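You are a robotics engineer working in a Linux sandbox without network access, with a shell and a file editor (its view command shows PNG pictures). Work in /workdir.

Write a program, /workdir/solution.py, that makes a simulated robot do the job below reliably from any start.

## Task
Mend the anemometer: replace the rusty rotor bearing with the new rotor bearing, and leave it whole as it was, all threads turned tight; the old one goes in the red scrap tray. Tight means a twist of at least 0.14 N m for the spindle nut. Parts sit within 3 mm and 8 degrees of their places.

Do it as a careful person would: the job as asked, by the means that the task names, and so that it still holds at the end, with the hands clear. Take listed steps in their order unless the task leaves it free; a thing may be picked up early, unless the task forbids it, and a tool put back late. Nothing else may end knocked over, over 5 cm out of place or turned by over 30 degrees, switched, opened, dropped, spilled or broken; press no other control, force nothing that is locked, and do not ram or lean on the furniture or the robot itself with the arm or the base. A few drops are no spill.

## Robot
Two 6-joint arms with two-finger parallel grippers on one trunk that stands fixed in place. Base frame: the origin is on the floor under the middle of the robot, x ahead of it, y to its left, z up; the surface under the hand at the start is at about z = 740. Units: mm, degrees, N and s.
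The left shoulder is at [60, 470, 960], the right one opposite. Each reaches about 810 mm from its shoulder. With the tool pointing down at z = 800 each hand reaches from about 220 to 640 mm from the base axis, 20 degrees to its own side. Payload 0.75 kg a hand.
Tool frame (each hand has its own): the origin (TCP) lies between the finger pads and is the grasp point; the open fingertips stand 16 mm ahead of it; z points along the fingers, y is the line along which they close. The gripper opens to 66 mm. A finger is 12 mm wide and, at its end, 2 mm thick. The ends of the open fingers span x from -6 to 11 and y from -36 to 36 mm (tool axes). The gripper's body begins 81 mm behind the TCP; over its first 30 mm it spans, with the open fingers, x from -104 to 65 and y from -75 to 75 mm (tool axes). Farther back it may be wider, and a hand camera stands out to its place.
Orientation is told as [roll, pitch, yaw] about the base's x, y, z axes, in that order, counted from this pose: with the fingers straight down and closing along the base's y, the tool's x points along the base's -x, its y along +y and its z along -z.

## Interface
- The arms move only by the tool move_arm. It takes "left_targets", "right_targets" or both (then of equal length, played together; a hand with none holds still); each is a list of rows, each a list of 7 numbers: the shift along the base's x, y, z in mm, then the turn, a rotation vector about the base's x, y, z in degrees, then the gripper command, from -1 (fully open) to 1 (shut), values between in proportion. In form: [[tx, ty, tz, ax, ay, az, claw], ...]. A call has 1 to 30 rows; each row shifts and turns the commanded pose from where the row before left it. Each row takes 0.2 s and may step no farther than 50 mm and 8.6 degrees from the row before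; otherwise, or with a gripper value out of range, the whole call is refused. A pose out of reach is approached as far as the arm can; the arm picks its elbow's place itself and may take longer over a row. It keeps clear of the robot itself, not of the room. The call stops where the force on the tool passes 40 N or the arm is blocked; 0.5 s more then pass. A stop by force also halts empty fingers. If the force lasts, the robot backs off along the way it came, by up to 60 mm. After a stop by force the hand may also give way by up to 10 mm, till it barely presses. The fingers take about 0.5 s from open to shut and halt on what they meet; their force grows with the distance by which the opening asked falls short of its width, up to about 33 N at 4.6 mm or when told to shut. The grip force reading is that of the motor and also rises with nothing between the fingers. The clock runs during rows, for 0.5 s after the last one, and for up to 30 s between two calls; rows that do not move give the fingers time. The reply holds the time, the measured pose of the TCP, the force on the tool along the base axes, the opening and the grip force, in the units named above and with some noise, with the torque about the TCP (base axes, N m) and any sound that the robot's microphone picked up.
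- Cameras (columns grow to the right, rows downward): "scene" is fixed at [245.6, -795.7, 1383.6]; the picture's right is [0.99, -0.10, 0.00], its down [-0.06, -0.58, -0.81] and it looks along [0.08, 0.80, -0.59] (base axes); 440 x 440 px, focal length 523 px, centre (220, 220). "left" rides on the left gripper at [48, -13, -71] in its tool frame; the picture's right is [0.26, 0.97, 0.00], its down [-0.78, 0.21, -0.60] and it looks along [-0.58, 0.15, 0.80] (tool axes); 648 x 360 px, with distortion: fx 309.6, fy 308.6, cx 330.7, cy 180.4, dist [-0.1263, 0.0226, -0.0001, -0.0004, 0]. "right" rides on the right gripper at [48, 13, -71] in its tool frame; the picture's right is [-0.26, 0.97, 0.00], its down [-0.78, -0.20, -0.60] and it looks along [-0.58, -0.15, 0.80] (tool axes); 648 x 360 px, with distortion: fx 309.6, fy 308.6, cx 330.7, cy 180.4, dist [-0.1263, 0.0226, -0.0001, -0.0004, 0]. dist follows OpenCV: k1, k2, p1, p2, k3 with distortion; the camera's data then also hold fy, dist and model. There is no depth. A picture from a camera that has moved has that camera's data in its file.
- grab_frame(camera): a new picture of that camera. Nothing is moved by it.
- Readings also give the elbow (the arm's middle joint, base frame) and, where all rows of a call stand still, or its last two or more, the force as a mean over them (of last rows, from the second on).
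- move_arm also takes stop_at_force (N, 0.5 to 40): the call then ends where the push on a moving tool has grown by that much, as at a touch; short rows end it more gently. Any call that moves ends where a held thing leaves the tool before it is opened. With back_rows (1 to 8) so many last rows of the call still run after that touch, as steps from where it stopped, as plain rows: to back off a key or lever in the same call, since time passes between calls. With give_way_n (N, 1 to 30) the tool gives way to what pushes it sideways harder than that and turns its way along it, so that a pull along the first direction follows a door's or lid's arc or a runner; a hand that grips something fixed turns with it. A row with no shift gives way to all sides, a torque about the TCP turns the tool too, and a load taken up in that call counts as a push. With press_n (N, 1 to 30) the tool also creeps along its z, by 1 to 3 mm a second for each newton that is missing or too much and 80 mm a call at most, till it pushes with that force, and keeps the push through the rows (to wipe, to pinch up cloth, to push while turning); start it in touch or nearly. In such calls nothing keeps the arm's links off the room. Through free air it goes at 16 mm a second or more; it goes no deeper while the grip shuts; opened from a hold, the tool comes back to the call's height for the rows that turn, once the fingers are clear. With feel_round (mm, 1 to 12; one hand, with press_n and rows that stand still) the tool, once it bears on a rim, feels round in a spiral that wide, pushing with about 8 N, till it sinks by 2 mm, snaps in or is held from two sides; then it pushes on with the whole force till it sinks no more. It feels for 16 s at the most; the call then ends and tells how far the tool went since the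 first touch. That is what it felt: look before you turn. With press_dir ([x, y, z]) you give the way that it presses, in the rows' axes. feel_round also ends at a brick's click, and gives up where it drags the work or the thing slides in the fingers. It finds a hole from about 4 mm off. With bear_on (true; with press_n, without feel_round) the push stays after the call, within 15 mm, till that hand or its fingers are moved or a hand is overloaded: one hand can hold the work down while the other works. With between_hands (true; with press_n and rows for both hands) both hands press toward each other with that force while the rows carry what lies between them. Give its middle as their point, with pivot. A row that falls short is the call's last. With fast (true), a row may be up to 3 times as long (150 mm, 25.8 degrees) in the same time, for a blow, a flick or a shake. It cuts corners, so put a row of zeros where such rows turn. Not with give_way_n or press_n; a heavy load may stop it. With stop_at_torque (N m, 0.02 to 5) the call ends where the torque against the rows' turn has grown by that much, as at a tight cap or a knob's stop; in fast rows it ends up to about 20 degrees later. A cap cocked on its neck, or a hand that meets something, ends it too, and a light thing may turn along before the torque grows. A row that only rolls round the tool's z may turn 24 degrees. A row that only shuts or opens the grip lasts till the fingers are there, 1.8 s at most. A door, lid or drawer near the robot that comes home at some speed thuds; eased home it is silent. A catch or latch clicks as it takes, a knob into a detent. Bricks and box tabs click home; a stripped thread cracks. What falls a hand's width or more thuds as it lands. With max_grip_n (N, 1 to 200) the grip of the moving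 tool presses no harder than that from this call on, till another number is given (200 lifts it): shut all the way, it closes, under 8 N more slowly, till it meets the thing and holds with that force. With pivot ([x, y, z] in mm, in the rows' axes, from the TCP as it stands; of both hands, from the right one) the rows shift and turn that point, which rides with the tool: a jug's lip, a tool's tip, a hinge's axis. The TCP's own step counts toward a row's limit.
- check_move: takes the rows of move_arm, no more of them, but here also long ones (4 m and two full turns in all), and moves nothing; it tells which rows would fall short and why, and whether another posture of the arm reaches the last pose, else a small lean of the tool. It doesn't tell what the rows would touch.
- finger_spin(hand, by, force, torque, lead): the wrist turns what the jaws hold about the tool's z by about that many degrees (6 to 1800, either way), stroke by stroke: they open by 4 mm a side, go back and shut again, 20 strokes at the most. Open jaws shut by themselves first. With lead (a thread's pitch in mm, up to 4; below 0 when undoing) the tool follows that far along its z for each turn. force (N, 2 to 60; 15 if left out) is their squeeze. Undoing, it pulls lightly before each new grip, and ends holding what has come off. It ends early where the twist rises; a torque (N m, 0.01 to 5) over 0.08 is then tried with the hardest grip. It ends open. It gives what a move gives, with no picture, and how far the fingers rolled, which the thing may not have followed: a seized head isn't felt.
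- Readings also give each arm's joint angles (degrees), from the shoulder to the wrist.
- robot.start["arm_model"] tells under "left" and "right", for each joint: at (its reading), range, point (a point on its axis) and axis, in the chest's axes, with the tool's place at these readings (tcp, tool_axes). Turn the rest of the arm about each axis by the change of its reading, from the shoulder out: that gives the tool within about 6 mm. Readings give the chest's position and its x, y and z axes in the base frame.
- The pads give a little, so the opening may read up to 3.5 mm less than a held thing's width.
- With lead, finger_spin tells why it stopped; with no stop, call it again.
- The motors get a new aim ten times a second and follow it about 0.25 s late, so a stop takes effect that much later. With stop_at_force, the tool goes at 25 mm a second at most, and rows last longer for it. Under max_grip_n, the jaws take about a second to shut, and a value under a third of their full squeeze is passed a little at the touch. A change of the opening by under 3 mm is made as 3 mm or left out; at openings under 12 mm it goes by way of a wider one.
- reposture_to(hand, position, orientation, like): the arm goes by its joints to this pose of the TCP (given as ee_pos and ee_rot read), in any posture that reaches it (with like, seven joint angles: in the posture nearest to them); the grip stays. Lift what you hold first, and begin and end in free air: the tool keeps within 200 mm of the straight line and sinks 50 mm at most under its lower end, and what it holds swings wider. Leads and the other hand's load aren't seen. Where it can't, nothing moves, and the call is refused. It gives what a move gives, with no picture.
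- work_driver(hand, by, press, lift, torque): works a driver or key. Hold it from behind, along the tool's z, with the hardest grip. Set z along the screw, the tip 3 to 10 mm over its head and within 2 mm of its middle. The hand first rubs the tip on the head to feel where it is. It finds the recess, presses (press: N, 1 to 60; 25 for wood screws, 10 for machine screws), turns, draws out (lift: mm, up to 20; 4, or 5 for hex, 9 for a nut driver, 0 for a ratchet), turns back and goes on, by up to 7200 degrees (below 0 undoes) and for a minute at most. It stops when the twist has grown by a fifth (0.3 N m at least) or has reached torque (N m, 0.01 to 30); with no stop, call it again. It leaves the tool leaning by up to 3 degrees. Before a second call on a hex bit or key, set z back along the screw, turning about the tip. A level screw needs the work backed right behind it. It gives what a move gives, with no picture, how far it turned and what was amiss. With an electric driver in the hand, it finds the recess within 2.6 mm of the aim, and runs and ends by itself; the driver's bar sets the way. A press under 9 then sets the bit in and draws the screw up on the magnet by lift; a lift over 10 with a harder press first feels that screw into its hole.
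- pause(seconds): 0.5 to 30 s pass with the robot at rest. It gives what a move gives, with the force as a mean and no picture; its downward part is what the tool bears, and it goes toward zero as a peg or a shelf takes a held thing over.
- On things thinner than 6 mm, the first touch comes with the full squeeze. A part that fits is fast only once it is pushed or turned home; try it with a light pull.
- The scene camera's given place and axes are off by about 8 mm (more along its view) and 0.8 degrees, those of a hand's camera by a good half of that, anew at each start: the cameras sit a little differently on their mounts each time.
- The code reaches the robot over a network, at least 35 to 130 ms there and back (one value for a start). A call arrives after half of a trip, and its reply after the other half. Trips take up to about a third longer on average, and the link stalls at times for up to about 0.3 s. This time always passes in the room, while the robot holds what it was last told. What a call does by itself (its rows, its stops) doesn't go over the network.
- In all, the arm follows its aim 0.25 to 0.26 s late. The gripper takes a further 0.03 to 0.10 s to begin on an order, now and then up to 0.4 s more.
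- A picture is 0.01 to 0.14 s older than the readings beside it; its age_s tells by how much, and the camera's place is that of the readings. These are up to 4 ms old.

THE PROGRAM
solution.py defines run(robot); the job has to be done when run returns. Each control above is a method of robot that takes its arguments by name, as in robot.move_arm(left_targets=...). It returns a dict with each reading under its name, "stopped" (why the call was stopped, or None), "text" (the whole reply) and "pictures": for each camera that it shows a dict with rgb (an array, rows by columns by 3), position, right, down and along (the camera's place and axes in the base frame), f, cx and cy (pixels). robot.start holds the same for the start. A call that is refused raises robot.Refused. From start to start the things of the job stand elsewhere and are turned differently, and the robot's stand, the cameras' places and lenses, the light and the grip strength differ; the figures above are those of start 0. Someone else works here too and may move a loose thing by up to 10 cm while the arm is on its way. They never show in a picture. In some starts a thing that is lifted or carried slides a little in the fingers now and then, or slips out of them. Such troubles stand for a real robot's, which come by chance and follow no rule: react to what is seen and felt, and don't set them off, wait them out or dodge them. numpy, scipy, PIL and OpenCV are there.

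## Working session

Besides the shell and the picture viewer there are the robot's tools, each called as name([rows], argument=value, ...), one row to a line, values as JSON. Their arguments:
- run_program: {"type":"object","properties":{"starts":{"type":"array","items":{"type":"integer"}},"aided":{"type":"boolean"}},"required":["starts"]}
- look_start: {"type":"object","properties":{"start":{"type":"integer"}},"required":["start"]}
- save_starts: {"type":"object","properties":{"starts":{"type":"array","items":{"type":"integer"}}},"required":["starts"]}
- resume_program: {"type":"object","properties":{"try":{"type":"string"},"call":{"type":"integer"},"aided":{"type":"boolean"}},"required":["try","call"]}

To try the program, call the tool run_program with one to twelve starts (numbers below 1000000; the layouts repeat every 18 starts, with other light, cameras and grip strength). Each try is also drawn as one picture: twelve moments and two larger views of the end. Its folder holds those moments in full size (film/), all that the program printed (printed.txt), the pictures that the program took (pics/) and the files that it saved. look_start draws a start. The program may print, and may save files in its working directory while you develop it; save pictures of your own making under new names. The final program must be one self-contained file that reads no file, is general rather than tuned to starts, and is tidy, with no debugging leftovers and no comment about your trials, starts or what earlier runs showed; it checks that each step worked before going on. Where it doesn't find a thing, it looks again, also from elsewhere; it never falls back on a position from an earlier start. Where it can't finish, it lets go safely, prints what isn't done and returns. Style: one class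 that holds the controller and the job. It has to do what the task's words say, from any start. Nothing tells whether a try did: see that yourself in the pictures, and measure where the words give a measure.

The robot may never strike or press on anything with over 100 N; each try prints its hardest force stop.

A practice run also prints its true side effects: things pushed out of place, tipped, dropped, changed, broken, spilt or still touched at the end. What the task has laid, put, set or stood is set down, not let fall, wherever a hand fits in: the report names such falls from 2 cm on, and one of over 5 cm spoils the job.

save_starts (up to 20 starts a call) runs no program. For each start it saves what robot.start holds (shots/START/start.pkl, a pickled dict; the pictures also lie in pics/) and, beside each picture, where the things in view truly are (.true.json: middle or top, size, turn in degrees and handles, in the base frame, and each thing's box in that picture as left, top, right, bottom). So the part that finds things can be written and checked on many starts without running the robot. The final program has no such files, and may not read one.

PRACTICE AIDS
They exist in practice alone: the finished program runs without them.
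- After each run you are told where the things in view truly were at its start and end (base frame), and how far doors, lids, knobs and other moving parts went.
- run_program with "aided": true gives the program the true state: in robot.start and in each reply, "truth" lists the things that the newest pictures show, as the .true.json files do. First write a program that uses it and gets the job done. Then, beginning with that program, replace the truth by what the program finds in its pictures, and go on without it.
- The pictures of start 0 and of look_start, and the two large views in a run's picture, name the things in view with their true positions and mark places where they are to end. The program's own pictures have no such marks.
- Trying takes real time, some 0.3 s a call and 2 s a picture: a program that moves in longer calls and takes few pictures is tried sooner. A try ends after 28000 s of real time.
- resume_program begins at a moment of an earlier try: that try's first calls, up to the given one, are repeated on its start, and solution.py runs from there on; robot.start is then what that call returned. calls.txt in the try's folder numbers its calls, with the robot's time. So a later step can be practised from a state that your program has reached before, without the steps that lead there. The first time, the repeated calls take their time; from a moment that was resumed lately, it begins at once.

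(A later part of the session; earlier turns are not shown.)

```bash
cd /workdir/dev; sed -n 1,520p p4_job.py
```

```text
# ---------------------------------------------------------------------------------------------
# The controller and the job
# ---------------------------------------------------------------------------------------------

CRUISE_HEIGHT = 170
STAND_FRONT = 262
UNDER_ROTOR = 110
BEYOND_BOARD = 40
HANDY_POSTURES = np.array([[-180, -180, -180, -56, 22, -180], [180, 180, 180, 56, 180, 180]])
MOST_LEAN = 6
STROKE = 300
TIGHTENING_TORQUE = 0.22
WIDE_REACHES = (10, 8, 6, 4, 3, 2, 2)


class Mender:
    """Drives one arm through the repair while the other waits aside.

    A step that can be tried again raises InterruptedError; RuntimeError ends the job.
    """

    def __init__(self, robot):
        self.robot = robot
        self.reply = robot.start
        self.claws = {"left": -1.0, "right": -1.0}
        self.body = None
        self.stack = {name: frame(None, UP * PARTS[name].seat) for name in ("rusty bearing", "rotor", "cowl", "nut")}
        self.loose, self.missing, self.tumbled, self.decoys = {}, {}, set(), []
        self.held = self.grasp = None
        self.seated, self.scrapped = 0, False
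        self.rotor_yaw = self.rising = self.sinking = 0.0
        self.use("right")

    # -- readings -----------------------------------------------------------------------------

    def use(self, hand):
        """Work with this hand from now on; it is not calibrated yet."""
        start = self.robot.start
        self.hand = hand
        self.side = 1 if hand == "left" else -1
        self.chain = arm_chain(start, hand)
        self.shoulder = self.chain.points[1]
        self.errors = np.zeros(6)
        self.aim = self.read_pose(self.reply)
        self.given_mount = inverse(self.read_pose(start)) @ make_view(start["pictures"][hand]).pose
        self.mount = self.given_mount

    def read(self, name):
        return self.reply[f"{self.hand}_{name}"]

    def read_pose(self, reply):
        rotation = Rotation.from_euler("xyz", reply[self.hand + "_ee_rot"], degrees=True).as_matrix()
        return frame(rotation @ FINGERS_DOWN, reply[self.hand + "_ee_pos"])

    def joints(self):
        """The motors' angles, made finer by the reading of the tool's pose."""
        coarse = np.radians(self.read("joint angles"))[JOINTS]
        pose, jacobian = forward(self.chain, coarse)
        weights = np.r_[[10.0] * 3, [25 / DEG] * 3]
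        rows = np.vstack([jacobian * weights[:, None], np.eye(6) * 5 / DEG])
        miss = np.r_[offset(self.read_pose(self.reply), pose) * weights, np.zeros(6)]
        return coarse + np.linalg.lstsq(rows, miss, rcond=None)[0]

    def lag(self):
        """How far the motors trail their aims."""
        joints = self.joints()
        aims = solve_joints(self.chain, self.aim, joints)
        return np.zeros(6) if aims is None else aims - joints

    def tool(self):
        """Where the tool truly is."""
        return forward(self.chain, self.joints() + self.errors)[0]

    def outward(self, place):
        return bearing_of(place - self.shoulder)

    def swing(self, pose):
        """How far the camera faces away from straight out."""
        return wrap(yaw_of(pose) + 180 - self.outward(pose[:3, 3]))

    def push(self):
        """How hard the tool presses down, beyond the joints' friction."""
        return self.read("force")[2] - self.sinking

    def pull(self):
        return self.rising - self.read("force")[2]

    # -- motion -------------------------------------------------------------------------------

    def call(self, name, **arguments):
        try:
            self.reply = getattr(self.robot, name)(**arguments)
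        except self.robot.Refused as refusal:
            raise InterruptedError(f"the robot refused a move: {refusal}") from refusal
        return self.reply

    def play(self, steps, **options):
        """Send shifts and rotation vectors as rows; False if the robot stopped them."""
        rows = [[*map(float, step[:3]), *map(float, np.degrees(step[3:])), self.claws[self.hand]] for step in steps]
        for first in range(0, len(rows), 30):
            reply = self.call("move_arm", **{self.hand + "_targets": rows[first:first + 30]}, **options)
            stopped = reply["stopped"] or "out of reach" in reply["text"]
            if "out of reach" in reply["text"]: L("OUT OF REACH", reply["text"].split("out of reach")[1][:150])
            for step in steps[first:first + 30]:
                self.aim = frame(turn(step[3:]) @ self.aim[:3, :3], self.aim[:3, 3] + step[:3])
            if stopped:
                self.aim = self.read_pose(self.reply)
            self.check_hold()
            if stopped:
                return False
        return True

    def check_hold(self):
        if self.held and self.read("gripper_width") < PARTS[self.held].width - 14:
            name = self.held
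            self.lose(name)
            raise InterruptedError(f"the {name} slipped out of the fingers")

    def swing_to(self, goal):
        """Go by the joints, in free air; afterwards the commanded pose is known exactly."""
        joints = self.joints_for(goal)
        self.aim = forward(self.chain, joints)[0]
        angles = Rotation.from_matrix(self.aim[:3, :3] @ FINGERS_DOWN).as_euler("xyz", degrees=True)
        self.call("reposture_to", hand=self.hand, position=self.aim[:3, 3].tolist(), orientation=angles.tolist(),
                  like=np.insert(np.degrees(joints), 2, 0).tolist())

    def roll(self, degrees, pace=20, rise=0.0, **options):
        """Turn the last joint; positive is anticlockwise from above."""
        count = int(np.ceil(abs(degrees) / pace))
        lift = self.steps_to(self.joints(), shifted(self.tool(), UP * rise), 50)[0][0]
        step = (lift + np.r_[0, 0, 0, -self.aim[:3, 2] * degrees * DEG]) / count
        return self.play([step] * count + [np.zeros(6)] * 2, **options)

    def set_opening(self, opening):
        claw = float(np.clip(1 - 2 * opening / FULL_OPENING, -1, 1))
        if claw != self.claws[self.hand]:
            self.claws[self.hand] = claw
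            self.play([np.zeros(6)] * 3)

    def joints_for(self, goal):
        """The motors' angles at which the tool truly stands at the goal; None if out of reach."""
        near = np.radians([-self.side * self.outward(goal[:3, 3]), 25, 70, 0, 85, self.side * self.swing(goal)])
        joints, palm = solve_joints(self.chain, goal, near), apply(goal, [0, 0, -90])
        if joints is None or palm[0] < STAND_FRONT and palm[2] < BOARD_HEIGHT + 200:
            return None
        low, high = np.degrees(self.chain.limits.T)
        low, high = np.maximum(low + [5, 3, 24, 5, 3, 5], HANDY_POSTURES[0]), np.minimum(high - 3, HANDY_POSTURES[1])
        angles = np.degrees(joints - self.errors)
        return joints - self.errors if ((angles > low) & (angles < high)).all() else None

    def within_reach(self, pose):
        """The pose, with the fingertips swung out or in as far as is needed to get there."""
        axis = spin(self.outward(pose[:3, 3])) @ [0, -DEG, 0]
        for lean in sorted(range(-45, 46, 3), key=abs):
            leaning = frame(turn(axis * lean) @ pose[:3, :3], pose[:3, 3])
            if self.joints_for(leaning) is not None:
                return leaning
        raise RuntimeError("a place is out of the arm's reach")

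    def step_between(self, start, end):
        return offset(forward(self.chain, end)[0], forward(self.chain, start)[0])

    def steps_to(self, joints, goal, pace):
        """Rows that take the tool straight to the goal, and the joints there."""
        start = forward(self.chain, joints + self.errors)[0]
        way = offset(goal, start)
        count = int(max(1, np.ceil(np.linalg.norm(way[:3]) / pace), np.ceil(np.linalg.norm(way[3:]) / (7 * DEG))))
        steps, lag = [], self.lag()
        for share in np.arange(1, count + 1) / count:
            pose = frame(turn(way[3:] * share) @ start[:3, :3], start[:3, 3] + way[:3] * share)
            solved = solve_joints(self.chain, pose, joints + self.errors)
            if solved is None:
                raise InterruptedError("the way leads out of the arm's reach")
            before, joints = joints, solved - self.errors
            steps.append(self.step_between(before + lag, joints + lag))
        return steps, joints

    def go(self, *goals, pace=25, rest=0, **options):
        """Move through the goals in straight lines."""
        joints, steps = self.joints(), []
        for goal in goals:
            more, joints = self.steps_to(joints, goal, pace)
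            steps += more
        if not self.play(steps + [np.zeros(6)] * rest, **options):
            raise InterruptedError("the arm was stopped on its way")

    def aloft(self, pose):
        return shifted(pose, UP * max(0, self.body[2, 3] + CRUISE_HEIGHT - pose[2, 3]))

    def travel(self, goal):
        """Rise, cross over everything on the board and come down to the goal."""
        start = self.tool()
        way = offset(goal, start)
        if np.linalg.norm(way[:2]) < 12 and np.linalg.norm(way[3:]) < 20 * DEG:
            return self.go(goal)
        ends = np.array([np.r_[self.aloft(pose)[:3, 3], self.swing(pose)] for pose in (start, goal)])
        count = int(max(np.linalg.norm(ends[1, :3] - ends[0, :3]) / 100, abs(ends[1, 3] - ends[0, 3]) / 60)) + 1
        crossing = [tool_pose(end[:3], self.outward(end[:3]) + end[3]) for end in np.linspace(*ends, count + 1)]
        return self.go(*map(self.within_reach, [self.aloft(start), *crossing, self.aloft(goal)]), goal)

    def miss(self, goal, point):
        """What a point of the tool lacks of its place in the goal, and the tool of its orientation."""
        pose = self.tool()
        return np.r_[apply(goal, point) - apply(pose, point), offset(goal, pose)[3:]]

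    def trim(self, point, shift, rotation, rise=0.0):
        """A small move of a point of the tool.

        The shift is made by the elbow and the wrist alone, as the big joints stick and then jump.
        """
        pose, jacobian = forward(self.chain, self.joints() + self.errors)
        jacobian[:3] += np.cross(jacobian[3:].T, pose[:3, :3] @ point).T
        change = np.linalg.solve(jacobian, np.r_[UP * rise, rotation])
        fine = np.linalg.solve(jacobian[:3, 2:5], shift)
        change[2:5] += fine / max(1, np.abs(fine).max() / (7 * DEG))
        aims = self.joints() + self.lag()
        step = self.step_between(aims, aims + change)
        count = int(max(np.linalg.norm(step[:3]) / 6, np.linalg.norm(step[3:]) / (5 * DEG))) + 1
        if not self.play([step / count] * count + [np.zeros(6)]):
            raise InterruptedError("the arm met something")

    def settle(self, goal, point=np.zeros(3), across=1.0, height=2.0, tilt=1.0, tries=8):
        """Bring a point of the tool to its place in the goal against the joints' friction."""
        for _ in range(tries):
            miss = self.miss(goal, point)
            L("    settle", miss * U, np.array(self.read("force")))
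            if self.push() > 8:
                miss[2] = max(miss[2], 0)
            if (np.hypot(*miss[:2]) < across and abs(miss[2]) < height and np.hypot(*miss[3:5]) < tilt * DEG
                    and abs(miss[5]) < 3 * DEG):
                return
            if np.linalg.norm(miss[:3]) > 20 or np.linalg.norm(miss[3:]) > 8 * DEG:
                self.go(goal, rest=1)
            else:
                rotation = np.r_[beyond(miss[3:5], 0.7 * tilt * DEG), beyond(miss[5:], DEG)]
                self.trim(point, 0.85 * np.r_[miss[:2], beyond(miss[2:3], height / 3)], rotation)

    # -- what is where ------------------------------------------------------------------------

    def guided(self):
        """The pose of the part that the hand holds or pushes."""
        return self.tool() @ self.grasp

    def pose_of(self, name):
        if name == self.held:
            return self.guided()
        return self.body @ self.stack[name] if name in self.stack else self.loose[name]

    def height_of(self, name):
        """How far the part's underside is above the board."""
        return self.pose_of(name)[2, 3] - self.body[2, 3]

    def axis(self, height, yaw):
        """The pose of a part on the spindle."""
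        return self.body @ frame(spin(yaw - yaw_of(self.body)), UP * height)

    def on_spindle(self, pose):
        x, y, z = apply(inverse(self.body), pose[:3, 3])
        return np.hypot(x, y) < 5 and z < SPINDLE_TOP - 1.8

    def put_in_stack(self, name, pose):
        self.loose.pop(name, None)
        self.missing.pop(name, None)
        self.stack[name] = frame(spin(yaw_of(pose) - yaw_of(self.body)), UP * (pose[2, 3] - self.body[2, 3]))

    def lose(self, name):
        """Note that a thing is no longer where it was."""
        self.missing[name] = self.pose_of(name)[:3, 3]
        self.loose.pop(name, None)
        self.stack.pop(name, None)
        if name in PARTS:
            self.tumbled.add(name)
        if name == self.held:
            self.held = None

    def doubt(self, name):
        """Note that what was taken for a loose thing is not it, so that the next search passes it over."""
        self.decoys += self.things(name in self.loose and name)
        self.lose(name)

    def from_spindle(self, place):
        return np.linalg.norm((place - self.body[:3, 3])[:2])

    def assembly(self):
        """The body with the parts that are on it, in the body's frame."""
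        return SHAPES["body"] + [solid for name, pose in self.stack.items() for solid in moved(SHAPES[name], pose)]

    def things(self, *names):
        return [(SHAPES[name], self.body if name == "body" else self.pose_of(name)) for name in names if name]

    def all_but(self, *names):
        """The shapes and poses of all other known things that are not in the hand."""
        return self.things(*(name for name in ("body", *self.stack, *self.loose) if name not in names))

    def obstacles(self, things):
        """Points on these things, and on slopes behind and beside the board, where other things may stand."""
        (near, _), (far, end) = BOARD_CORNERS
        slopes = [[far + 20 + z / 2, y, z] for y in range(-500, 501, 20) for z in range(40, 301, 20)]
        slopes += [[x, side * (end + 20 + z / 2), z]
                   for x in range(near, far + 150, 20) for z in range(40, 301, 20) for side in (-1, 1)]
        return np.vstack([apply(self.body, slopes)] + [apply(pose, outline_of(shape)) for shape, pose in things])

    def on_board(self, points, margin=0):
        flat = apply(inverse(self.body), points)[..., :2]
        return ((flat > BOARD_CORNERS[0] + margin) & (flat < BOARD_CORNERS[1] - margin)).all(-1)

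    def ground_at(self, place, name=None):
        """The height and the stuff of what a thing at this place lies on."""
        level = self.body[2, 3]
        if name in ("tray", "rotor"):
            return level, "board"
        if "tray" in self.loose and (np.abs(apply(inverse(self.loose["tray"]), place)[:2]) < TRAY_INSIDE).all():
            return level + TRAY_FLOOR, "red"
        if np.abs(apply(inverse(self.body), place)[:2]).max() < PLATE_EDGE:
            return level + PLATE_TOP, "plate"
        return level - (0 if self.on_board(place) else BOARD_THICKNESS), "board"

    # -- looking ------------------------------------------------------------------------------

    def look(self):
        """A picture from the working hand, with the camera's true pose and the fingers hidden."""
        self.call("pause", seconds=0.5)
        self.check_hold()
        view = make_view(self.robot.grab_frame(camera=self.hand)["pictures"][self.hand])
        view.joints, view.opening = self.joints(), self.read("gripper_width")
        return self.placed(view)

    def placed(self, view):
        view.tool = forward(self.chain, view.joints + self.errors)[0]
        view.pose = view.tool @ self.mount
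        view.hidden[:] = 0
        for side in (-1, 1):
            hide(view, apply(view.tool, np.vstack(finger_lines(view.opening, side, 70))), 5)
        return view

    def see_rotor(self, view, wide=False):
        """Bring the yaw of the rotor on the spindle up to date."""
        view = without(view, *self.things(*(name for name in self.stack if name != "rotor")))
        pose, prior = self.pose_of("rotor"), beliefs(1, [0.5, 0.5, 10])
        found = fit(view, SHAPES["rotor"], pose, prior)
        if wide or found.match < 0.7:
            turned = [pose @ frame(spin(yaw)) for yaw in range(-60, 60, 4)]
            found = search(view, SHAPES["rotor"], turned, 1, 3, prior, 3)
        if found is not None:
            self.stack["rotor"][:3, :3] = spin(yaw_of(inverse(self.body) @ found.pose))

    def see_body(self, view, tilt=0.4):
        """Bring the body's pose up to date; False if the picture does not show it."""
        view, expected = without(view, *self.things(self.held)), upright(self.body)
        prior = beliefs(4, [tilt, tilt, 3])
        if "rotor" in self.stack:
            self.see_rotor(view)
        found = fit(view, self.assembly(), expected, prior)
        if found.match < 0.7:
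            lifted = [shifted(expected, UP * lift) for lift in ((0, 5, 10) if tilt > 1 else (0,))]
            found = search(view, self.assembly(), lifted, 24, 2, prior, 3) or found
        L("  body", found.match, found.shown, offset(found.pose, expected) * U)
        if found.match > 0.6:
            self.body = found.pose
        return found.match > 0.6

    def see_held(self, view):
        """Bring the held part's pose in the fingers up to date; False if the picture does not show it."""
        shape, guess = SHAPES[self.held], view.tool @ self.grasp
        prior = beliefs([4, 0.5, 4], [0.6, 6, 5])
        found = fit(view, shape, guess, prior)
        if found.match < 0.75:
            guesses = [guess @ twist([0, 0, z, 0, tilt * DEG, 0]) for z in range(-12, 13, 3) for tilt in (-20, 0, 20)]
            other = search(view, shape, guesses, 9, 1.5, prior, 4)
            found = other if other is not None and other.match > found.match else found
        L("  held", self.held, found.match, found.shown, offset(inverse(guess) @ found.pose, np.eye(4)) * U, (inverse(view.tool) @ found.pose)[:3, 3], "lean", upright_lean(inverse(view.tool) @ found.pose))
        if found.match > 0.5:
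            self.grasp = inverse(view.tool) @ found.pose
        return found.match > 0.5

    def see_on_spindle(self, view, name):
        """Look for a part anywhere along the spindle; True if it is there."""
        yaws = [yaw_of(self.pose_of(name))] if name in self.stack else range(0, 120, 10) if name == "rotor" else [0]
        poses = [self.axis(height, yaw) for height in range(PARTS[name].seat, SPINDLE_TOP, 3) for yaw in yaws]
        found = search(view, SHAPES[name], poses, 2, 1, beliefs([1, 1, 6], [4, 4, 10]), 4)
        L("  on spindle", name, found and (round(found.match, 2), round(found.shown, 2), offset(found.pose, self.body) * U))
        if found is None or not self.on_spindle(found.pose):
            return False
        self.put_in_stack(name, found.pose)
        return True

    def fit_loose(self, view, name, poses, ground):
        """The best fit, if any, of a loose thing near these resting poses, which have the same tilt."""
        shape, axes, view.ground = SHAPES[name], np.kron(np.eye(2), poses[0][:3, :3]), ground[1]
        prior = axes.T @ beliefs([8, 8, 1.5], [3, 3, 10] if 25 < tilt_of(poses[0]) < 155 else [1, 1, 10]) @ axes
        found = search(view, shape, poses, 16, 4 if is_large(shape) else 2, prior, 6)
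        if found is None or not self.on_board(found.pose[:3, 3], -BEYOND_BOARD):
            return []
        found.merit -= 0.02 * abs(lowest(shape, found.pose) - lowest(shape, poses[0]))
        found.merit -= 0.02 * abs(self.ground_at(middle_of(name, found.pose), name)[0] - ground[0])
        L("  loose", name, len(poses), view.ground, "%.2f %.2f %s tilt %.0f to %.0f" % (found.merit, found.shown, apply(inverse(self.body), middle_of(name, found.pose)), tilt_of(found.pose), bearing_of(found.pose[:3, 2])))
        return [found]

    def fit_any_way(self, view, name, places):
        """The fits of a loose thing near these places; one that has tumbled may lie any way up."""
        grounds, fits = [self.ground_at(place, name) for place in places], []
        for ground, tilt in product(set(grounds), PARTS[name].tilts if name in self.tumbled else (0,)):
            spots = [[*place[:2], ground[0]] for place, other in zip(places, grounds) if other == ground]
            fits += self.fit_loose(view, name, resting_poses(name, tilt, spots), ground)
        return fits

    def note_best(self, name, fits):
        if fits:
            self.loose[name] = max(fits, key=lambda found: found.merit).pose
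            self.missing.pop(name, None)
        return bool(fits)

    def spots_like(self, view, name):
        """Places round the board, on a coarse grid, where the picture has the thing's colour."""
        rows, columns = view.hidden.shape
        pixels = np.mgrid[0:columns:3, 0:rows:3].reshape(2, -1).T
        places = at_height(view, pixels, self.body[2, 3] + 12)
        shown = in_sight(view, pixels) & self.on_board(places, -BEYOND_BOARD)
        if not shown.any():
            return []
        places = places[shown][stands_out(SHAPES[name], sample(view.rgb, pixels[shown]))]
        cells, counts = np.unique(np.round(places / 28), axis=0, return_counts=True)
        cells, counts = cells[counts > 3] * 28, counts[counts > 3]
        return cells[np.lexsort([-counts, ~self.on_board(cells, 10)])[:40]]

    def see_loose(self, view, name):
        """Search the whole picture for a loose thing; True if it is there."""
        view = without(view, *self.things(self.held), *self.all_but(name), *self.decoys)
        fits = self.fit_any_way(view, name, self.spots_like(view, name))
        if self.note_best(name, fits):
            fits += self.fit_any_way(view, name, [middle_of(name, self.loose[name])])
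        return self.note_best(name, fits)

    def see_again(self, view, name):
        """Bring a loose thing's pose up to date; False if it is not in its place any more.

        Which way up a part lies is judged anew only from above, where its ends cannot be mistaken.
        """
        clear, place = without(view, *self.things(self.held), *self.all_but(name)), middle_of(name, self.loose[name])
        ground = self.ground_at(place, name)
        fits = self.fit_loose(clear, name, settled_poses(name, self.loose[name], ground[0]), ground)
        for found in fits:
            found.merit += 0.05
        if name in self.tumbled and unit(view.pose[:3, 3] - place)[2] > 0.7:
            fits += self.fit_any_way(clear, name, [place])
        if self.note_best(name, fits):
            return True
        if name in PARTS and tilt_of(self.loose[name]) > 25 or not self.see_loose(view, name):
            self.doubt(name)
        return False

    def lookouts(self, near):
        """Poses from which the camera covers the board, the nearest to this place first."""
        for swing, across in ((0, (130, -50)), (70, (250, 130, 10, -110)), (-70, (250, 130, 10, -110))):
            targets = [apply(self.body, [x, self.side * y, 0]) for x in (-130, -40, 50) for y in across]
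            for target in sorted(targets, key=lambda target: np.linalg.norm(target - near)):
                yaw = yaw_of(self.body) + swing
                pose = tool_pose(target + spin(yaw) @ [-40, 0, 215], yaw)
                if np.linalg.norm((pose[:3, 3] - self.shoulder)[:2]) < 600 and abs(self.swing(pose)) < 140:
                    yield self.within_reach(pose)

    def survey(self):
        """Search the spindle and the board for the things that are missing; True if all are found."""
        for name, place in list(self.missing.items()):
            if self.from_spindle(place) < 40:
                self.travel(self.viewpoint(0, 175, 10))
                view = self.look()
                self.see_body(view)
                self.see_on_spindle(view, name)
        for pose in self.lookouts(next(iter(self.missing.values()), self.body[:3, 3])):
            if not self.missing:
                break
            self.travel(pose)
            view = self.look()
            if "rotor" in self.stack:
                self.see_rotor(view)
            for name in list(self.missing):
                self.see_loose(view, name)
        return not self.missing

    # -- finding the anemometer and calibrating on it -----------------------------------------

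    def step_aside(self):
        self.go(tool_pose([280, 380 * self.side, 1080], 0))

    def overviews(self):
        """Pictures of the table: the scene camera's first, then those of each hand."""
        yield make_view(self.robot.grab_frame(camera="scene")["pictures"]["scene"])
        yield make_view(self.robot.start["pictures"]["scene"])
        for hand in ("right", "left"):
            self.use(hand)
            for x, y in ((330, 130), (420, 150), (250, 150), (330, 330), (440, 330)):
                self.go(tool_pose([x, y * self.side, 1020], 0))
                view = self.look()
                self.step_aside()
                yield view

    def mast(self):
        """The assembly without the rotor's arms and cups, whose yaw may be any."""
        return SHAPES["body"] + [solid for name, pose in self.stack.items()
                                 for solid in moved(SHAPES[name][:1] if name != "nut" else SHAPES[name], pose)] \
            + moved(SHAPES["cowl"][1:2], self.stack["cowl"])

    def find_anemometer(self):
        """Find it roughly, and choose the hand on its side."""
        for hand in ("left", "right"):
            self.use(hand)
            self.step_aside()
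        poses = [frame(spin(yaw), [420, y, BOARD_HEIGHT]) for y in (-320, 0, 320) for yaw in range(-45, 45, 15)]
        for view in self.overviews():
            found = search(view, self.mast(), poses, 160, 7, beliefs([15, 15, 5], [3, 3, 10]), 8)
            if found is not None:
                place = np.r_[found.pose[:2, 3], BOARD_HEIGHT]
                self.body = frame(spin(bearing_of(place) + wrap(yaw_of(found.pose) - bearing_of(place), 90)), place)
                L("found", found.merit, place, yaw_of(self.body))
                return self.use("left" if place[1] > 0 else "right")
        raise RuntimeError("cannot find the anemometer")

    def adjust(self, sightings, fingers):
        """Find the joints' errors, the camera's mount and the body's pose that explain the sightings."""
```

```bash
cd /workdir/dev; sed -n 520,860p p4_job.py
```

```text
        """Find the joints' errors, the camera's mount and the body's pose that explain the sightings."""
        body, mount = self.body, self.given_mount

        def weighed(seen, pose):
            scale = np.linalg.cholesky(seen.information + beliefs(50, 30)).T
            return scale @ offset(inverse(seen.pose) @ pose, np.eye(4))

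        def misses(x):
            camera, thing = mount @ twist(x[6:12]), body @ twist(x[12:])
            rows = [weighed(seen, inverse(forward(self.chain, seen.joints + x[:6])[0] @ camera) @ thing)
                    for seen in sightings]
            rows += [weighed(seen, inverse(camera)) for seen in fingers]
            lean = thing[:2, 2] / (0.1 * DEG)
            return np.r_[np.concatenate(rows) / 2, x[:12] / spread[:12], lean]

        spread = np.r_[0.01 * DEG, [2 * DEG] * 5, [5] * 3, [0.6 * DEG] * 3, [20] * 3, [3 * DEG] * 3]
        start = np.r_[self.errors, offset(inverse(mount) @ self.mount, np.eye(4)), np.zeros(6)]
        x = least_squares(misses, start, x_scale=spread, loss="soft_l1", f_scale=2, max_nfev=30).x
        self.errors, self.mount, self.body = x[:6], mount @ twist(x[6:12]), body @ twist(x[12:])
        L("cal res", misses(x).std())

    def viewpoint(self, swing, height, back):
        """A reachable pose from which the camera faces the anemometer."""
        yaw = self.outward(self.body[:3, 3]) + swing
        place = self.body[:3, 3] + spin(yaw) @ [-back, 0, height]
        for nearer in range(0, 81, 10):
            pose = tool_pose(place + nearer * unit((self.shoulder - place) * [1, 1, 0]), yaw)
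            if self.joints_for(pose) is not None:
                return pose
        return self.within_reach(pose)

    def calibrate(self):
        """Look at the anemometer from several sides and learn the arm's errors from it."""
        sightings, fingers = [], []
        self.swing_to(self.viewpoint(0, 230, 90))
        for place in ((0, 230, 90), (-45, 210, 60), (-70, 180, 10), (-15, 175, 15), (0, 190, 150), (45, 200, 70),
                      (70, 180, 15), (20, 175, 40), (-30, 220, 110), (30, 220, 110), (-90, 190, 50), (90, 190, 50)):
            swing, height, back = place
            self.go(self.viewpoint(swing, height if sightings else max(height, 220), back))
            view = self.look()
            seen = fit_fingers(view)
            if seen.match > 0.75:
                fingers.append(seen)
                if not sightings:
                    self.mount = inverse(seen.pose)
                    view = self.placed(view)
            shape, radius = (self.assembly(), 36 if len(sightings) < 3 else 10) if sightings else (self.mast(), 80)
            found = search(view, shape, [self.body], radius, 3, beliefs(15, 5), 2, WIDE_REACHES)
            L("cal", swing, seen.match, found and (round(found.match, 2), round(found.shown, 2), offset(found.pose, self.body) * U))
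            if found is not None:
                sightings.append(SimpleNamespace(pose=inverse(view.pose) @ found.pose, joints=view.joints,
                                                 information=found.information))
                self.adjust(sightings, fingers)
                self.see_rotor(self.placed(view), wide=len(sightings) == 1)
            if len(sightings) == 8:
                break
        if len(sightings) < 5 or not fingers:
            raise RuntimeError("cannot see the anemometer well enough")
        self.rotor_yaw = yaw_of(self.stack["rotor"])
        L("res", np.degrees(self.errors), offset(inverse(self.given_mount) @ self.mount, np.eye(4)) * U, self.body[:3, 3], "rotor", self.rotor_yaw)

    def feel_friction(self):
        """Learn what the force reads while the tool rises and sinks freely over the anemometer."""
        self.travel(self.viewpoint(0, 155, 0))
        readings = []
        for rise in (4, 4, 4, 4, -4, -4, -4, -4):
            self.go(shifted(self.tool(), UP * rise), pace=4, rest=1)
            readings.append(self.read("force")[2])
        self.rising, self.sinking = np.mean(readings[1:4]), np.mean(readings[5:])
        L("friction", np.array(readings))

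    # -- taking and setting down --------------------------------------------------------------

    def grips(self, name, pose, swing):
        """The ways to take a part, each with its cost: first those that let the hand set it upright."""
        yaws, leans = self.outward(pose[:3, 3]) + np.arange(-135, 136, 15), LEANS
        if name == "rotor":
            yaws, leans = yaw_of(pose) + np.array([60, 180, 300]), (0, 8, 16, -8, -16)
        elif 25 < tilt_of(pose) < 155:
            yaws = bearing_of(pose[:3, 2]) + np.array([0, 180])
        grips = []
        for yaw, lean in product(yaws, (0,) if name in self.stack else leans):
            grip = grip_pose(name, pose, yaw, lean)
            cost = 0.3 * abs(lean) + 8 * (lean != 0) + 0.03 * abs(self.swing(grip) - swing)
            if name != "rusty bearing":
                ways = ways_down(name, grasp_of(name, grip, pose))
                cost += min(abs(way.tilt) + 0.5 * way.fall + max(0, abs(way.lean) - 32) / 3 for way in ways)
            grips.append((cost, grip))
        return sorted(grips, key=lambda entry: entry[0])

    def clearance(self, name, grip, points, least):
        """The hand's distance from the points on its way to the grip and back; None if too small or out of reach."""
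        clearance = np.inf
        for back, rise in product((0, 38), range(0, 121, 30)):
            pose = shifted(backed(grip, back), UP * rise)
            clearance = min(clearance, hand_clearance(pose, PARTS[name].width + 14, points))
            if clearance < least:
                return None
        near = grip, backed(grip, 20), shifted(grip, UP * 45)
        return clearance if all(self.joints_for(pose) is not None for pose in near) else None

    def plan_grip(self, name, swing=0.0, gone=()):
        """The best grip that is within reach and clear of other things, but for those gone; None if there is none."""
        pose = self.pose_of(name)
        points = self.obstacles(self.things(*self.loose) if name in self.stack else self.all_but(name, *gone))
        middle = middle_of(name, pose)
        above = points[points[:, 2] > middle[2] + 40] - middle
        if np.hypot(*above[:, :2].T).min() < PARTS[name].width / 2 + 2:
            return None
        best, least = None, np.inf
        for cost, grip in self.grips(name, pose, swing):
            if cost > least:
                break
            clearance = self.clearance(name, grip, points, 0.5)
            if clearance is not None and cost + max(0, 12 - clearance) < least:
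                best, least = grip, cost + max(0, 12 - clearance)
        L("  grip", name, "cost", least, best is not None and (round(self.swing(best)), "lean", round(upright_lean(inverse(best)))))
        return best

    def approach(self, name):
        """Hover near the part and see where it is now; gives the grip."""
        grip = self.plan_grip(name)
        for _ in range(4):
            if grip is None:
                break
            self.travel(self.within_reach(backed(grip, 38)))
            self.set_opening(PARTS[name].width + 14)
            view = self.look()
            seen = self.see_body(view) if name in self.stack else self.see_again(view, name)
            if name in self.missing:
                raise InterruptedError(f"the {name} is no longer in its place")
            planned, grip = grip, self.plan_grip(name, self.swing(grip))
            if seen and grip is not None and np.linalg.norm(offset(grip, planned)[3:]) < 20 * DEG:
                return grip
        raise InterruptedError(f"the {name} cannot be got at")

    def close_on(self, name):
        """Shut the fingers on the part that stands between them."""
        self.set_opening(0)
        if abs(self.read("gripper_width") - PARTS[name].width) > 4:
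            self.doubt(name)
            raise InterruptedError(f"the fingers did not close on the {name}")
        self.grasp = grasp_of(name, self.tool(), self.pose_of(name))
        self.stack.pop(name, None)
        self.loose.pop(name, None)
        self.held, self.decoys = name, []

    def take(self, name):
        grip = self.approach(name)
        self.go(backed(grip, 20), backed(grip, 4), pace=10)
        self.settle(grip)
        self.close_on(name)

    def nudge(self, goal, rise, slack):
        """Move the guided part up or down a little, and toward the goal's axis where it is off by over the slack."""
        miss = offset(goal, self.guided())
        L("    nudge", rise, "h", self.guided()[2, 3] - self.body[2, 3], "miss", miss[[0, 1, 3, 4]] * [1, 1, 57, 57], "F", np.array(self.read("force")))
        shift = np.clip(0.8 * beyond(miss[:2], slack), -6, 6)
        rotation = np.r_[beyond(miss[3:5], 1.5 * DEG), beyond(miss[5:], DEG) * (self.held == "rotor")]
        self.trim(self.grasp[:3, 3], np.r_[shift, 0], np.clip(0.7 * rotation, -3 * DEG, 3 * DEG), rise)

    def lower(self, goal, force, slack):
        """Lower the guided part along the goal's axis till it is pushed back with this force; gives the height left."""
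        for _ in range(50):
            left = self.guided()[2, 3] - goal[2, 3]
            if self.push() > force or left < -3:
                break
            self.nudge(goal, -np.clip(left / 2, 2.5, 5), slack)
        L("  lowered", left, self.push())
        return left

    def ease_off(self):
        """Take the pressure off the guided part."""
        place = self.guided()
        for _ in range(16):
            if self.push() < 2:
                break
            self.nudge(place, np.clip(self.push() / 3, 2, 5), 0.7)

    def let_go(self):
        self.ease_off()
        name, self.held = self.held, None
        if self.on_spindle(self.guided()):
            self.put_in_stack(name, self.guided())
        else:
            self.loose[name] = self.guided()
        self.set_opening(PARTS[name].width + 12)

    def rise(self, height):
        self.go(self.within_reach(shifted(self.tool(), UP * height)), pace=12)

    def free_places(self, name, settings, things, gap, farthest, step):
        """The settings, each turned outward, on spots of the board that keep this gap to the things; handiest first."""
        outline = outline_of(SHAPES[name], 10)
        tree = cKDTree(np.vstack([apply(pose, outline_of(shape) * scale)[:, :2]
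                                  for shape, pose in things for scale in (1, 0.6, 0.2)]))
        spots = apply(self.body, [[x, y, 0] for x in range(-160, 101, step) for y in range(-320, 321, step)
                                  if np.hypot(x, y) > UNDER_ROTOR + 10])
        reach = np.linalg.norm((spots - self.shoulder)[:, :2], axis=1)
        free = (reach > 290) & (reach < farthest) & (tree.query(spots[:, :2])[0] > gap + 14)
        order = np.argsort(np.linalg.norm(spots - self.body[:3, 3], axis=1) + np.abs(reach - 440))
        for spot, setting in product(spots[order[free[order]]], settings):
            pose = frame(spin(self.outward(spot)), spot) @ setting
            placed = apply(pose, outline)
            if self.on_board(placed, 25 * (name != "rotor")).all() and tree.query(placed[:, :2])[0].min() > gap:
                yield pose

    def find_room(self, name, grasp, lean, next_lean, reserved):
        """A pose on the board where the hand can put the part down at one lean and take it again at the next."""
        aslant = max(abs(lean), abs(next_lean)) > 20
        swings = sorted(range(-140, 141, 20) if aslant else range(-60, 61, 20), key=abs)
        settings = [setting_pose(name, grasp, np.zeros(3), swing, lean) for swing in swings]
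        things = self.all_but(name)
        points = self.obstacles(things)
        for gap, farthest, least in ((20, 580, 7),) if aslant else ((40, 530, 15), (28, 560, 12), (15, 580, 7)):
            for pose in self.free_places(name, settings, things + reserved, gap, farthest, 20 if aslant else 10):
                tool = pose @ inverse(grasp)
                if all(self.clearance(name, grip, points, least) is not None
                       and self.joints_for(shifted(grip, [-15, 0, 0])) is not None
                       for grip in (tool, grip_pose(name, pose, yaw_of(tool) + 180, next_lean))):
                    return pose
        return None

    def plan_parking(self, name, grasp, reserved):
        """Where and how to put a part down, so that it stands or can be stood up with the next grip."""
        for way in ways_down(name, grasp):
            for next_lean in -np.sign(way.tilt) * np.array([40, 32, 0]) if way.tilt else (0,):
                pose = self.find_room(name, grasp, way.lean, next_lean, reserved)
                if pose is not None:
                    return pose
        raise RuntimeError(f"there is no room to put the {name} down")

    def plan_scrapping(self):
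        """The middle of the tray, with the fingers opening along its length if the arm can reach that."""
        tray = self.loose["tray"]
        place, outward = tray[:3, 3] + UP * TRAY_FLOOR, self.outward(tray[:3, 3])
        lengthwise = outward + wrap(yaw_of(tray) + 90 - outward, 180)
        for yaw, lean in [(lengthwise, 0)] + [(outward, lean) for lean in (0, 8, 16, 24, -8, -16, -24)]:
            pose = setting_pose(self.held, self.grasp, place, yaw, lean)
            if all(self.joints_for(shifted(pose, UP * z) @ inverse(self.grasp)) is not None for z in (0, 45)):
                return pose
        raise RuntimeError("the tray is out of reach")

    def is_bare(self, view, name, pose):
        """Whether the picture shows nothing but board where the part is to stand."""
        middle = middle_of(name, pose)[:2]
        outline = apply(pose, outline_of(SHAPES[name], 3))[:, :2] - middle
        points = middle + np.vstack([outline + margin * unit(outline) for margin in (-10, 0, 12, 25)])
        pixels = pixels_of(view, np.c_[points, np.full(len(points), self.body[2, 3])])
        tones = sample(view.tones, pixels)[in_sight(without(view, *self.things(name), *self.all_but()), pixels)]
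        return len(tones) < 10 or (np.abs(tones - np.median(tones, axis=0)) > (45, 25)).any(1).mean() < 0.03

    def plan_place(self):
        """Where the held part is to go; room is kept for the rotor while that has yet to come off."""
        if self.held == "rusty bearing":
            return self.plan_scrapping()
        reserved = []
        if "rotor" in self.stack and self.seated < 2:
            grasp = inverse(grip_pose("rotor", np.eye(4), 180))
            reserved = [(SHAPES["rotor"], self.plan_parking("rotor", grasp, []))]
        return self.plan_parking(self.held, self.grasp, reserved)

    def choose_place(self):
        """Hover over a place for the held part, and see that it is still fit for it."""
        name = self.held
        for attempt in range(4):
            if name == "rusty bearing" and "tray" in self.missing and not self.survey():
                raise RuntimeError("cannot find the tray")
            place = self.plan_place()
            tool = shifted(place, UP * 120) @ inverse(self.grasp)
            self.travel(self.within_reach(tool_pose(tool[:3, 3], yaw_of(tool) + 180)))
            view = self.look()
            self.see_held(view)
            if name == "rusty bearing":
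                if self.see_again(view, "tray"):
                    return self.plan_scrapping()
            elif attempt or self.is_bare(view, name, place):
                return place
            else:
                L("NOT BARE")
                self.missing = {other: self.loose.pop(other)[:3, 3] for other in list(self.loose)}
                self.survey()
        raise InterruptedError("the tray cannot be made out")

    def set_down(self):
        """Put the rusty bearing into the tray or another part onto the board, and see that it stays there."""
        name, place = self.held, self.choose_place()
        self.travel(shifted(place, UP * 45) @ inverse(self.grasp))
        if name == "rusty bearing":
            if not self.see_again(self.look(), "tray"):
                raise InterruptedError("the tray is no longer in its place")
            place = self.plan_scrapping()
        else:
            self.go(shifted(place, UP * 18) @ inverse(self.grasp), pace=12)
        if self.lower(place, 3.5, 2.0) > 6:
            raise InterruptedError(f"the {name} met something on its way down")
        self.let_go()
        if tilt_of(self.loose[name]) > 10:
            self.tumbled.add(name)
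        self.go(self.within_reach(backed(self.tool(), 45)), pace=12)
        self.scrapped = self.scrapped or name == "rusty bearing"
        self.see_again(self.look(), name)
        tr(self, name.split()[0])

    # -- taking apart -------------------------------------------------------------------------

    def body_lift(self, level):
        """How far the body has been dragged up from this level."""
        view, body = self.look(), self.body
        self.see_held(view)
        if self.see_body(view) or self.see_body(view, tilt=3):
            lift = self.body[2, 3] - level
        else:
            lift = 5.0 if self.pull() > 5 else 0.0
        self.body = body
        return lift

    def draw_off(self):
        """Lift the held part off the spindle; one that sits tight is twisted to and fro meanwhile."""
        name = self.held
        view = self.look()
        self.see_held(view)
        self.see_body(view)
        self.body = upright(self.body)
        level, axis = self.body[2, 3], self.axis(0, yaw_of(self.guided()))
        tight, lift, next_look = False, 0.0, self.height_of(name) + 3
        for _ in range(90):
            height = self.height_of(name)
            if height > SPINDLE_TOP + 8 + lift and lift < 4 and self.pull() < 6:
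                return
            if tight and height < SPINDLE_TOP - 3 + lift:
                way = -150 if self.swing(self.tool()) > 0 else 150
                rise = np.clip(6 - 2 * lift - max(0, self.pull() - 3) / 2, -2, 6)
                self.roll(way, 22, rise / 2)
                self.roll(-way, 22, rise / 2)
                L("    twist", rise, "h", self.height_of(name), "F", np.array(self.read("force")), np.array(self.read("torque")))
                if np.linalg.norm(offset(axis, self.guided())[:2]) > 2.5:
                    self.nudge(axis, 0, 1.0)
            else:
                self.nudge(axis, 3 if height < PARTS[name].seat + 8 else 5, 1.0)
            if tight or self.pull() > 3.5 or self.height_of(name) > next_look:
```

```bash
cd /workdir/dev; sed -n 860,1160p p4_job.py
```

```text
            if tight or self.pull() > 3.5 or self.height_of(name) > next_look:
                lift, next_look = self.body_lift(level), self.height_of(name) + 14
                tight = tight or lift > 1.5 or self.pull() > 5
                L("  lift", lift, "pull", self.pull(), "tight", tight)
                if lift > 4:
                    self.nudge(axis, 2 - lift, 1.0)
                elif tight and self.on_spindle(self.guided()) and not self.sits_well():
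                    raise InterruptedError(f"the {name} has slid in the fingers")
        raise RuntimeError(f"the {name} does not come off the spindle")

    def sits_well(self):
        """Whether the held part is still deep enough between the pads, and in their middle."""
        x, _, z = self.grasp[:3, 3]
        return -1.5 < x < 6 and z < FINGERTIP + PARTS[self.held].fingertips + 6

    def grip_nut(self, swing):
        """Wind the open hand round to this swing and take the nut."""
        self.roll(swing - self.swing(self.tool()), 22)
        self.settle(grip_pose("nut", self.pose_of("nut"), yaw_of(self.tool()) + 180) @ frame(None, [0.6, 0, 0]))
        self.close_on("nut")

    def release_nut(self, height):
        self.held, self.stack["nut"] = None, frame(None, UP * height)
        self.set_opening(PARTS["nut"].width + 12)

    def unscrew(self):
        """Turn the nut stroke by stroke till it can be lifted."""
        seat = PARTS["nut"].seat
        self.go(shifted(self.approach("nut"), UP * 6), pace=10)
        for _ in range(16):
            height = self.height_of("nut")
            self.grip_nut(-STROKE / 2)
            before = self.tool()[2, 3]
            self.roll(STROKE, 16)
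            height = min(height + THREAD_PITCH * STROKE / 360, seat + THREAD_LENGTH)
            L("  stroke", height, "rose", self.tool()[2, 3] - before, np.array(self.read("force")), np.array(self.read("torque")))
            if height > seat + THREAD_LENGTH - 0.3 and self.nut_lifts(before):
                return
            self.release_nut(height)
        raise RuntimeError("the nut does not come off")

    def nut_lifts(self, start):
        """Pull lightly; if the body comes along, lower it again."""
        level, axis = self.body[2, 3], self.axis(0, yaw_of(self.pose_of("nut")))
        for _ in range(8):
            if self.tool()[2, 3] > start + 4.5 or self.pull() > 6:
                break
            self.nudge(axis, 2.5, 2.0)
        lift = self.body_lift(level)
        L("  nut lifts", self.tool()[2, 3] - start, "lift", lift, "pull", self.pull())
        if self.tool()[2, 3] - start - lift > 3 and lift < 2 and self.pull() < 6:
            return True
        for _ in range(10):
            if self.pull() < 0 and self.tool()[2, 3] < start + 2:
                break
            self.nudge(axis, -2.5, 2.0)
        return False

    def remove(self, name):
        """Take the topmost part off the spindle and put it away."""
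        self.seated = min(self.seated, ASSEMBLY.index(name) if name in ASSEMBLY else 0)
        if name == "nut":
            self.unscrew()
        else:
            self.take(name)
        self.draw_off()
        self.set_down()

    # -- putting together ---------------------------------------------------------------------

    def yaw_on_spindle(self, name):
        """The rotor goes back as it stood; the nut starts with the hand wound back for a stroke."""
        straight = self.outward(self.body[:3, 3]) + 180
        if name == "rotor":
            return straight + wrap(yaw_of(self.body) + self.rotor_yaw - straight, 120)
        return straight + (STROKE / 2 - 5 if name == "nut" else 0)

    def line_up(self, yaw, aside):
        """Bring the held part's bore to just above the spindle's tip; gives the axis to go down along."""
        name = self.held
        self.travel(self.within_reach(self.axis(SPINDLE_TOP + 24, yaw) @ inverse(self.grasp)))
        self.settle(self.axis(SPINDLE_TOP + 20, yaw) @ inverse(self.grasp), self.grasp[:3, 3], 2.0, 5.0)
        view = self.look()
        if not self.see_held(view) or abs(upright_lean(self.grasp)) > 2 * MOST_LEAN:
            raise InterruptedError(f"the {name} does not sit well in the fingers")
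        if not self.see_body(view):
            raise InterruptedError("the spindle cannot be made out")
        self.body = upright(self.body)
        axis = shifted(self.axis(0, yaw), aside)
        for _ in range(20):
            gap, miss = self.height_of(name) - SPINDLE_TOP, offset(axis, self.guided())
            lined_up = np.hypot(*miss[:2]) < 0.7 and np.hypot(*miss[3:5]) < 2 * DEG
            if self.push() > 4 or gap < 1 or gap < 5 and lined_up:
                break
            self.nudge(axis, -4 if gap > 9 else -2 if gap > 5 else 0, 0.0)
        tr(self, name.split()[0], "body")
        return axis

    def thread_on(self):
        """Slide the held part onto the spindle as far as it goes with a light push."""
        name = self.held
        yaw = self.yaw_on_spindle(name)
        depth = PARTS[name].seat + (THREAD_LENGTH - 2 if name == "nut" else 0)
        for attempt in range(8):
            axis = self.line_up(yaw, spin(140 * attempt) @ [1.2 * (attempt > 1), 0, 0])
            self.lower(shifted(axis, UP * max(depth, SPINDLE_TOP - 10)), 4, 0.4)
            self.see_held(self.look())
            if self.on_spindle(self.guided()):
                if name != "nut":
                    self.lower(self.axis(depth, yaw), 7, 0.5)
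                return
            L("MISSED THE SPINDLE", offset(self.guided(), axis) * U)
            self.ease_off()
            self.rise(20)
        raise RuntimeError(f"the {name} does not go onto the spindle")

    def press_home(self, name):
        """Push a part down onto its seat with the fingertips, one on each side of the spindle."""
        part, yaw = PARTS[name], yaw_of(self.tool())
        self.grasp = frame(np.diag([1.0, -1.0, -1.0]), [3, 0, FINGERTIP + part.height])
        above = self.axis(self.height_of(name) + 10, yaw) @ inverse(self.grasp)
        self.go(above, pace=10)
        self.settle(above, self.grasp[:3, 3], 1.5, 4.0, 1.5)
        self.set_opening(17)
        self.lower(self.axis(part.seat + 4.5, yaw), 32, 0.7)
        left = self.lower(self.axis(part.seat, yaw), min(self.push() + 4, 28), 0.7)
        self.stack[name][2, 3] = part.seat + max(left, 0)
        self.ease_off()
        self.set_opening(part.width + 14)

    def gap_under(self, name):
        """Look at a part on the spindle from above; gives how far it is from its seat."""
        above = self.axis(self.height_of(name) + (80 if name == "rotor" else 40), 0)
        self.travel(self.within_reach(grip_pose(name, above, yaw_of(self.tool()) + 180)))
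        view = self.look()
        self.see_body(view)
        if not self.see_on_spindle(view, name):
            self.lose(name)
            raise InterruptedError(f"the {name} cannot be seen on the spindle")
        return self.height_of(name) - PARTS[name].seat

    def screw_down(self):
        """Turn the nut stroke by stroke till it resists, and then slowly till it is tight."""
        seat, snug = PARTS["nut"].seat, False
        if not self.held:
            self.go(shifted(self.approach("nut"), UP * 6), pace=10)
        for _ in range(14):
            if not self.held:
                self.grip_nut(60 if snug else STROKE / 2 - 5)
            height, before = self.height_of("nut"), self.swing(self.tool())
            if snug:
                resisted = not self.roll(-100, 4, stop_at_torque=TIGHTENING_TORQUE)
            else:
                resisted = not self.roll(-STROKE, 12, stop_at_torque=0.12)
            turned = (before - self.swing(self.tool()) + 20) % 360 - 20
            L("  stroke", height, turned, resisted, self.reply["stopped"], np.array(self.read("force")), np.array(self.read("torque")))
            self.ease_off()
            self.release_nut(max(seat, height - THREAD_PITCH * turned / 360))
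            if snug and resisted:
                return
            snug = resisted
        raise InterruptedError("the nut does not get tight")

    def rotor_turn(self):
        """How far the rotor on the spindle has to be turned to stand as it did."""
        return wrap(self.rotor_yaw - yaw_of(self.stack["rotor"]), 120)

    def install(self, name):
        """Put a part on the spindle and see that it sits on its seat; one taken aslant is first stood up."""
        if name not in self.stack:
            self.fetch(name)
            if self.held != name or abs(upright_lean(self.grasp)) > MOST_LEAN:
                return
            self.thread_on()
        if name == "nut":
            self.screw_down()
        elif self.held:
            self.let_go()
        if name != "nut" and self.gap_under(name) > 1.5:
            self.press_home(name)
        if name == "rotor" and abs(self.rotor_turn()) > 4:
            L("ALIGN", self.rotor_turn())
            self.take(name)
            self.roll(wrap(self.rotor_yaw + yaw_of(self.body) - yaw_of(self.guided()), 120), 5)
            self.let_go()
        if self.gap_under(name) > 1.8:
            raise InterruptedError(f"the {name} does not reach its seat")
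        self.stack[name][2, 3] = PARTS[name].seat
        self.seated += 1
        mark(self, "on_" + name.split()[0])

    # -- the job ------------------------------------------------------------------------------

    def is_astray(self, name):
        """Whether a loose part has to be moved before the work can go on."""
        if name == "rusty bearing":
            return not self.scrapped
        return self.from_spindle(self.loose[name][:3, 3]) < UNDER_ROTOR

    def covers(self):
        """The parts on the spindle that overhang the board, or have to come off before those that do."""
        return [name for name in ASSEMBLY[1:] if name in self.stack]

    def fetch(self, name):
        """Lift a loose part, or else a part that bars the way to it."""
        place = self.loose[name][:3, 3]
        others = sorted(set(self.loose) - {name, "tray"}, key=lambda n: np.linalg.norm(self.loose[n][:3, 3] - place))
        for choice in [name] + [other for other in others if np.linalg.norm(self.loose[other][:3, 3] - place) < 140]:
            if self.plan_grip(name, gone=[choice]) is not None and self.plan_grip(choice) is not None:
                self.take(choice)
                return self.rise(40)
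        if self.covers() and self.plan_grip(name, gone=self.covers() + others) is not None:
            return self.remove(self.covers()[-1])
        if name == "rusty bearing" and self.ground_at(place)[1] == "red":
            self.scrapped = True
        else:
            self.doubt(name)

    def find_missing(self):
        """Search everywhere, also where something was passed over, and at last under the rotor."""
        doubted = bool(self.decoys)
        if self.survey():
            return
        self.decoys = []
        if doubted and self.survey():
            return
        if not self.covers():
            raise RuntimeError("cannot find the " + " and the ".join(self.missing))
        self.remove(self.covers()[-1])

    def step(self):
        """Do what the state of the work calls for next."""
        if self.held:
            return self.set_down()
        if self.missing:
            return self.find_missing()
        if "rotor" in self.loose and tilt_of(self.loose["rotor"]) > 90:
            raise RuntimeError("the rotor lies upside down")
        astray = [name for name in PARTS if name in self.loose and self.is_astray(name)]
        if astray:
            return self.fetch(astray[0])
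        if self.seated > 1 and "nut" not in self.stack and abs(self.rotor_turn()) > 7:
            self.seated = 1
        top = max(self.stack, key=lambda name: PARTS[name].seat, default=None)
        if top is not None and top not in ASSEMBLY[:self.seated + 1] or "rusty bearing" in self.stack:
            self.remove(top)
            return mark(self, "off_" + top.split()[0])
        return self.install(ASSEMBLY[self.seated])

    def get_clear(self):
        """Leave a part that is on the spindle there, and rise from where the hand was stopped."""
        if self.held and self.on_spindle(self.guided()):
            self.let_go()
        if not self.held:
            self.set_opening(max(self.read("gripper_width"), 48))
        self.rise(40)
        self.go(self.within_reach(shifted(self.aloft(self.tool()), UP * 20)))
        self.swing_to(self.within_reach(self.tool()))

    def work(self):
        setbacks, upset = 0, False
        for _ in range(100):
            try:
                if upset:
                    self.get_clear()
                upset = False
                if self.seated == len(ASSEMBLY):
                    return self.rise(60)
                self.step()
            except InterruptedError as setback:
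                L("SETBACK", setback)
                tr(self, "nut", "cowl", "rotor")
                setbacks, upset = setbacks + 1, True
                if setbacks > 20:
                    raise
        raise RuntimeError("the work makes no headway")

    def give_up(self, trouble):
        """Put down what is held, get clear and tell what is left undone."""
        L("GIVE UP", traceback.format_exc())
        for action in (self.get_clear, lambda: self.held and self.set_down(), lambda: self.rise(60)):
            with suppress(InterruptedError, RuntimeError):
                if self.body is not None:
                    action()
        undone = [f"the {name} is not fitted" for name in ASSEMBLY[self.seated:]]
        undone += [] if self.scrapped else ["the rusty bearing is not in the tray"]
        print(f"Stopped because {trouble}. Not done: {'; '.join(undone)}.")

    def mend(self):
        try:
            self.find_anemometer()
            self.calibrate()
            self.feel_friction()
            self.missing = {name: apply(self.body, [-130, self.side * 130, 0]) for name in ("tray", "new bearing")}
            self.survey()
            mark(self, "ready")
            self.work()
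            print("The anemometer has its new bearing, the nut is tight and the rusty bearing is in the tray.")
        except (InterruptedError, RuntimeError) as trouble:
            self.give_up(trouble)
```

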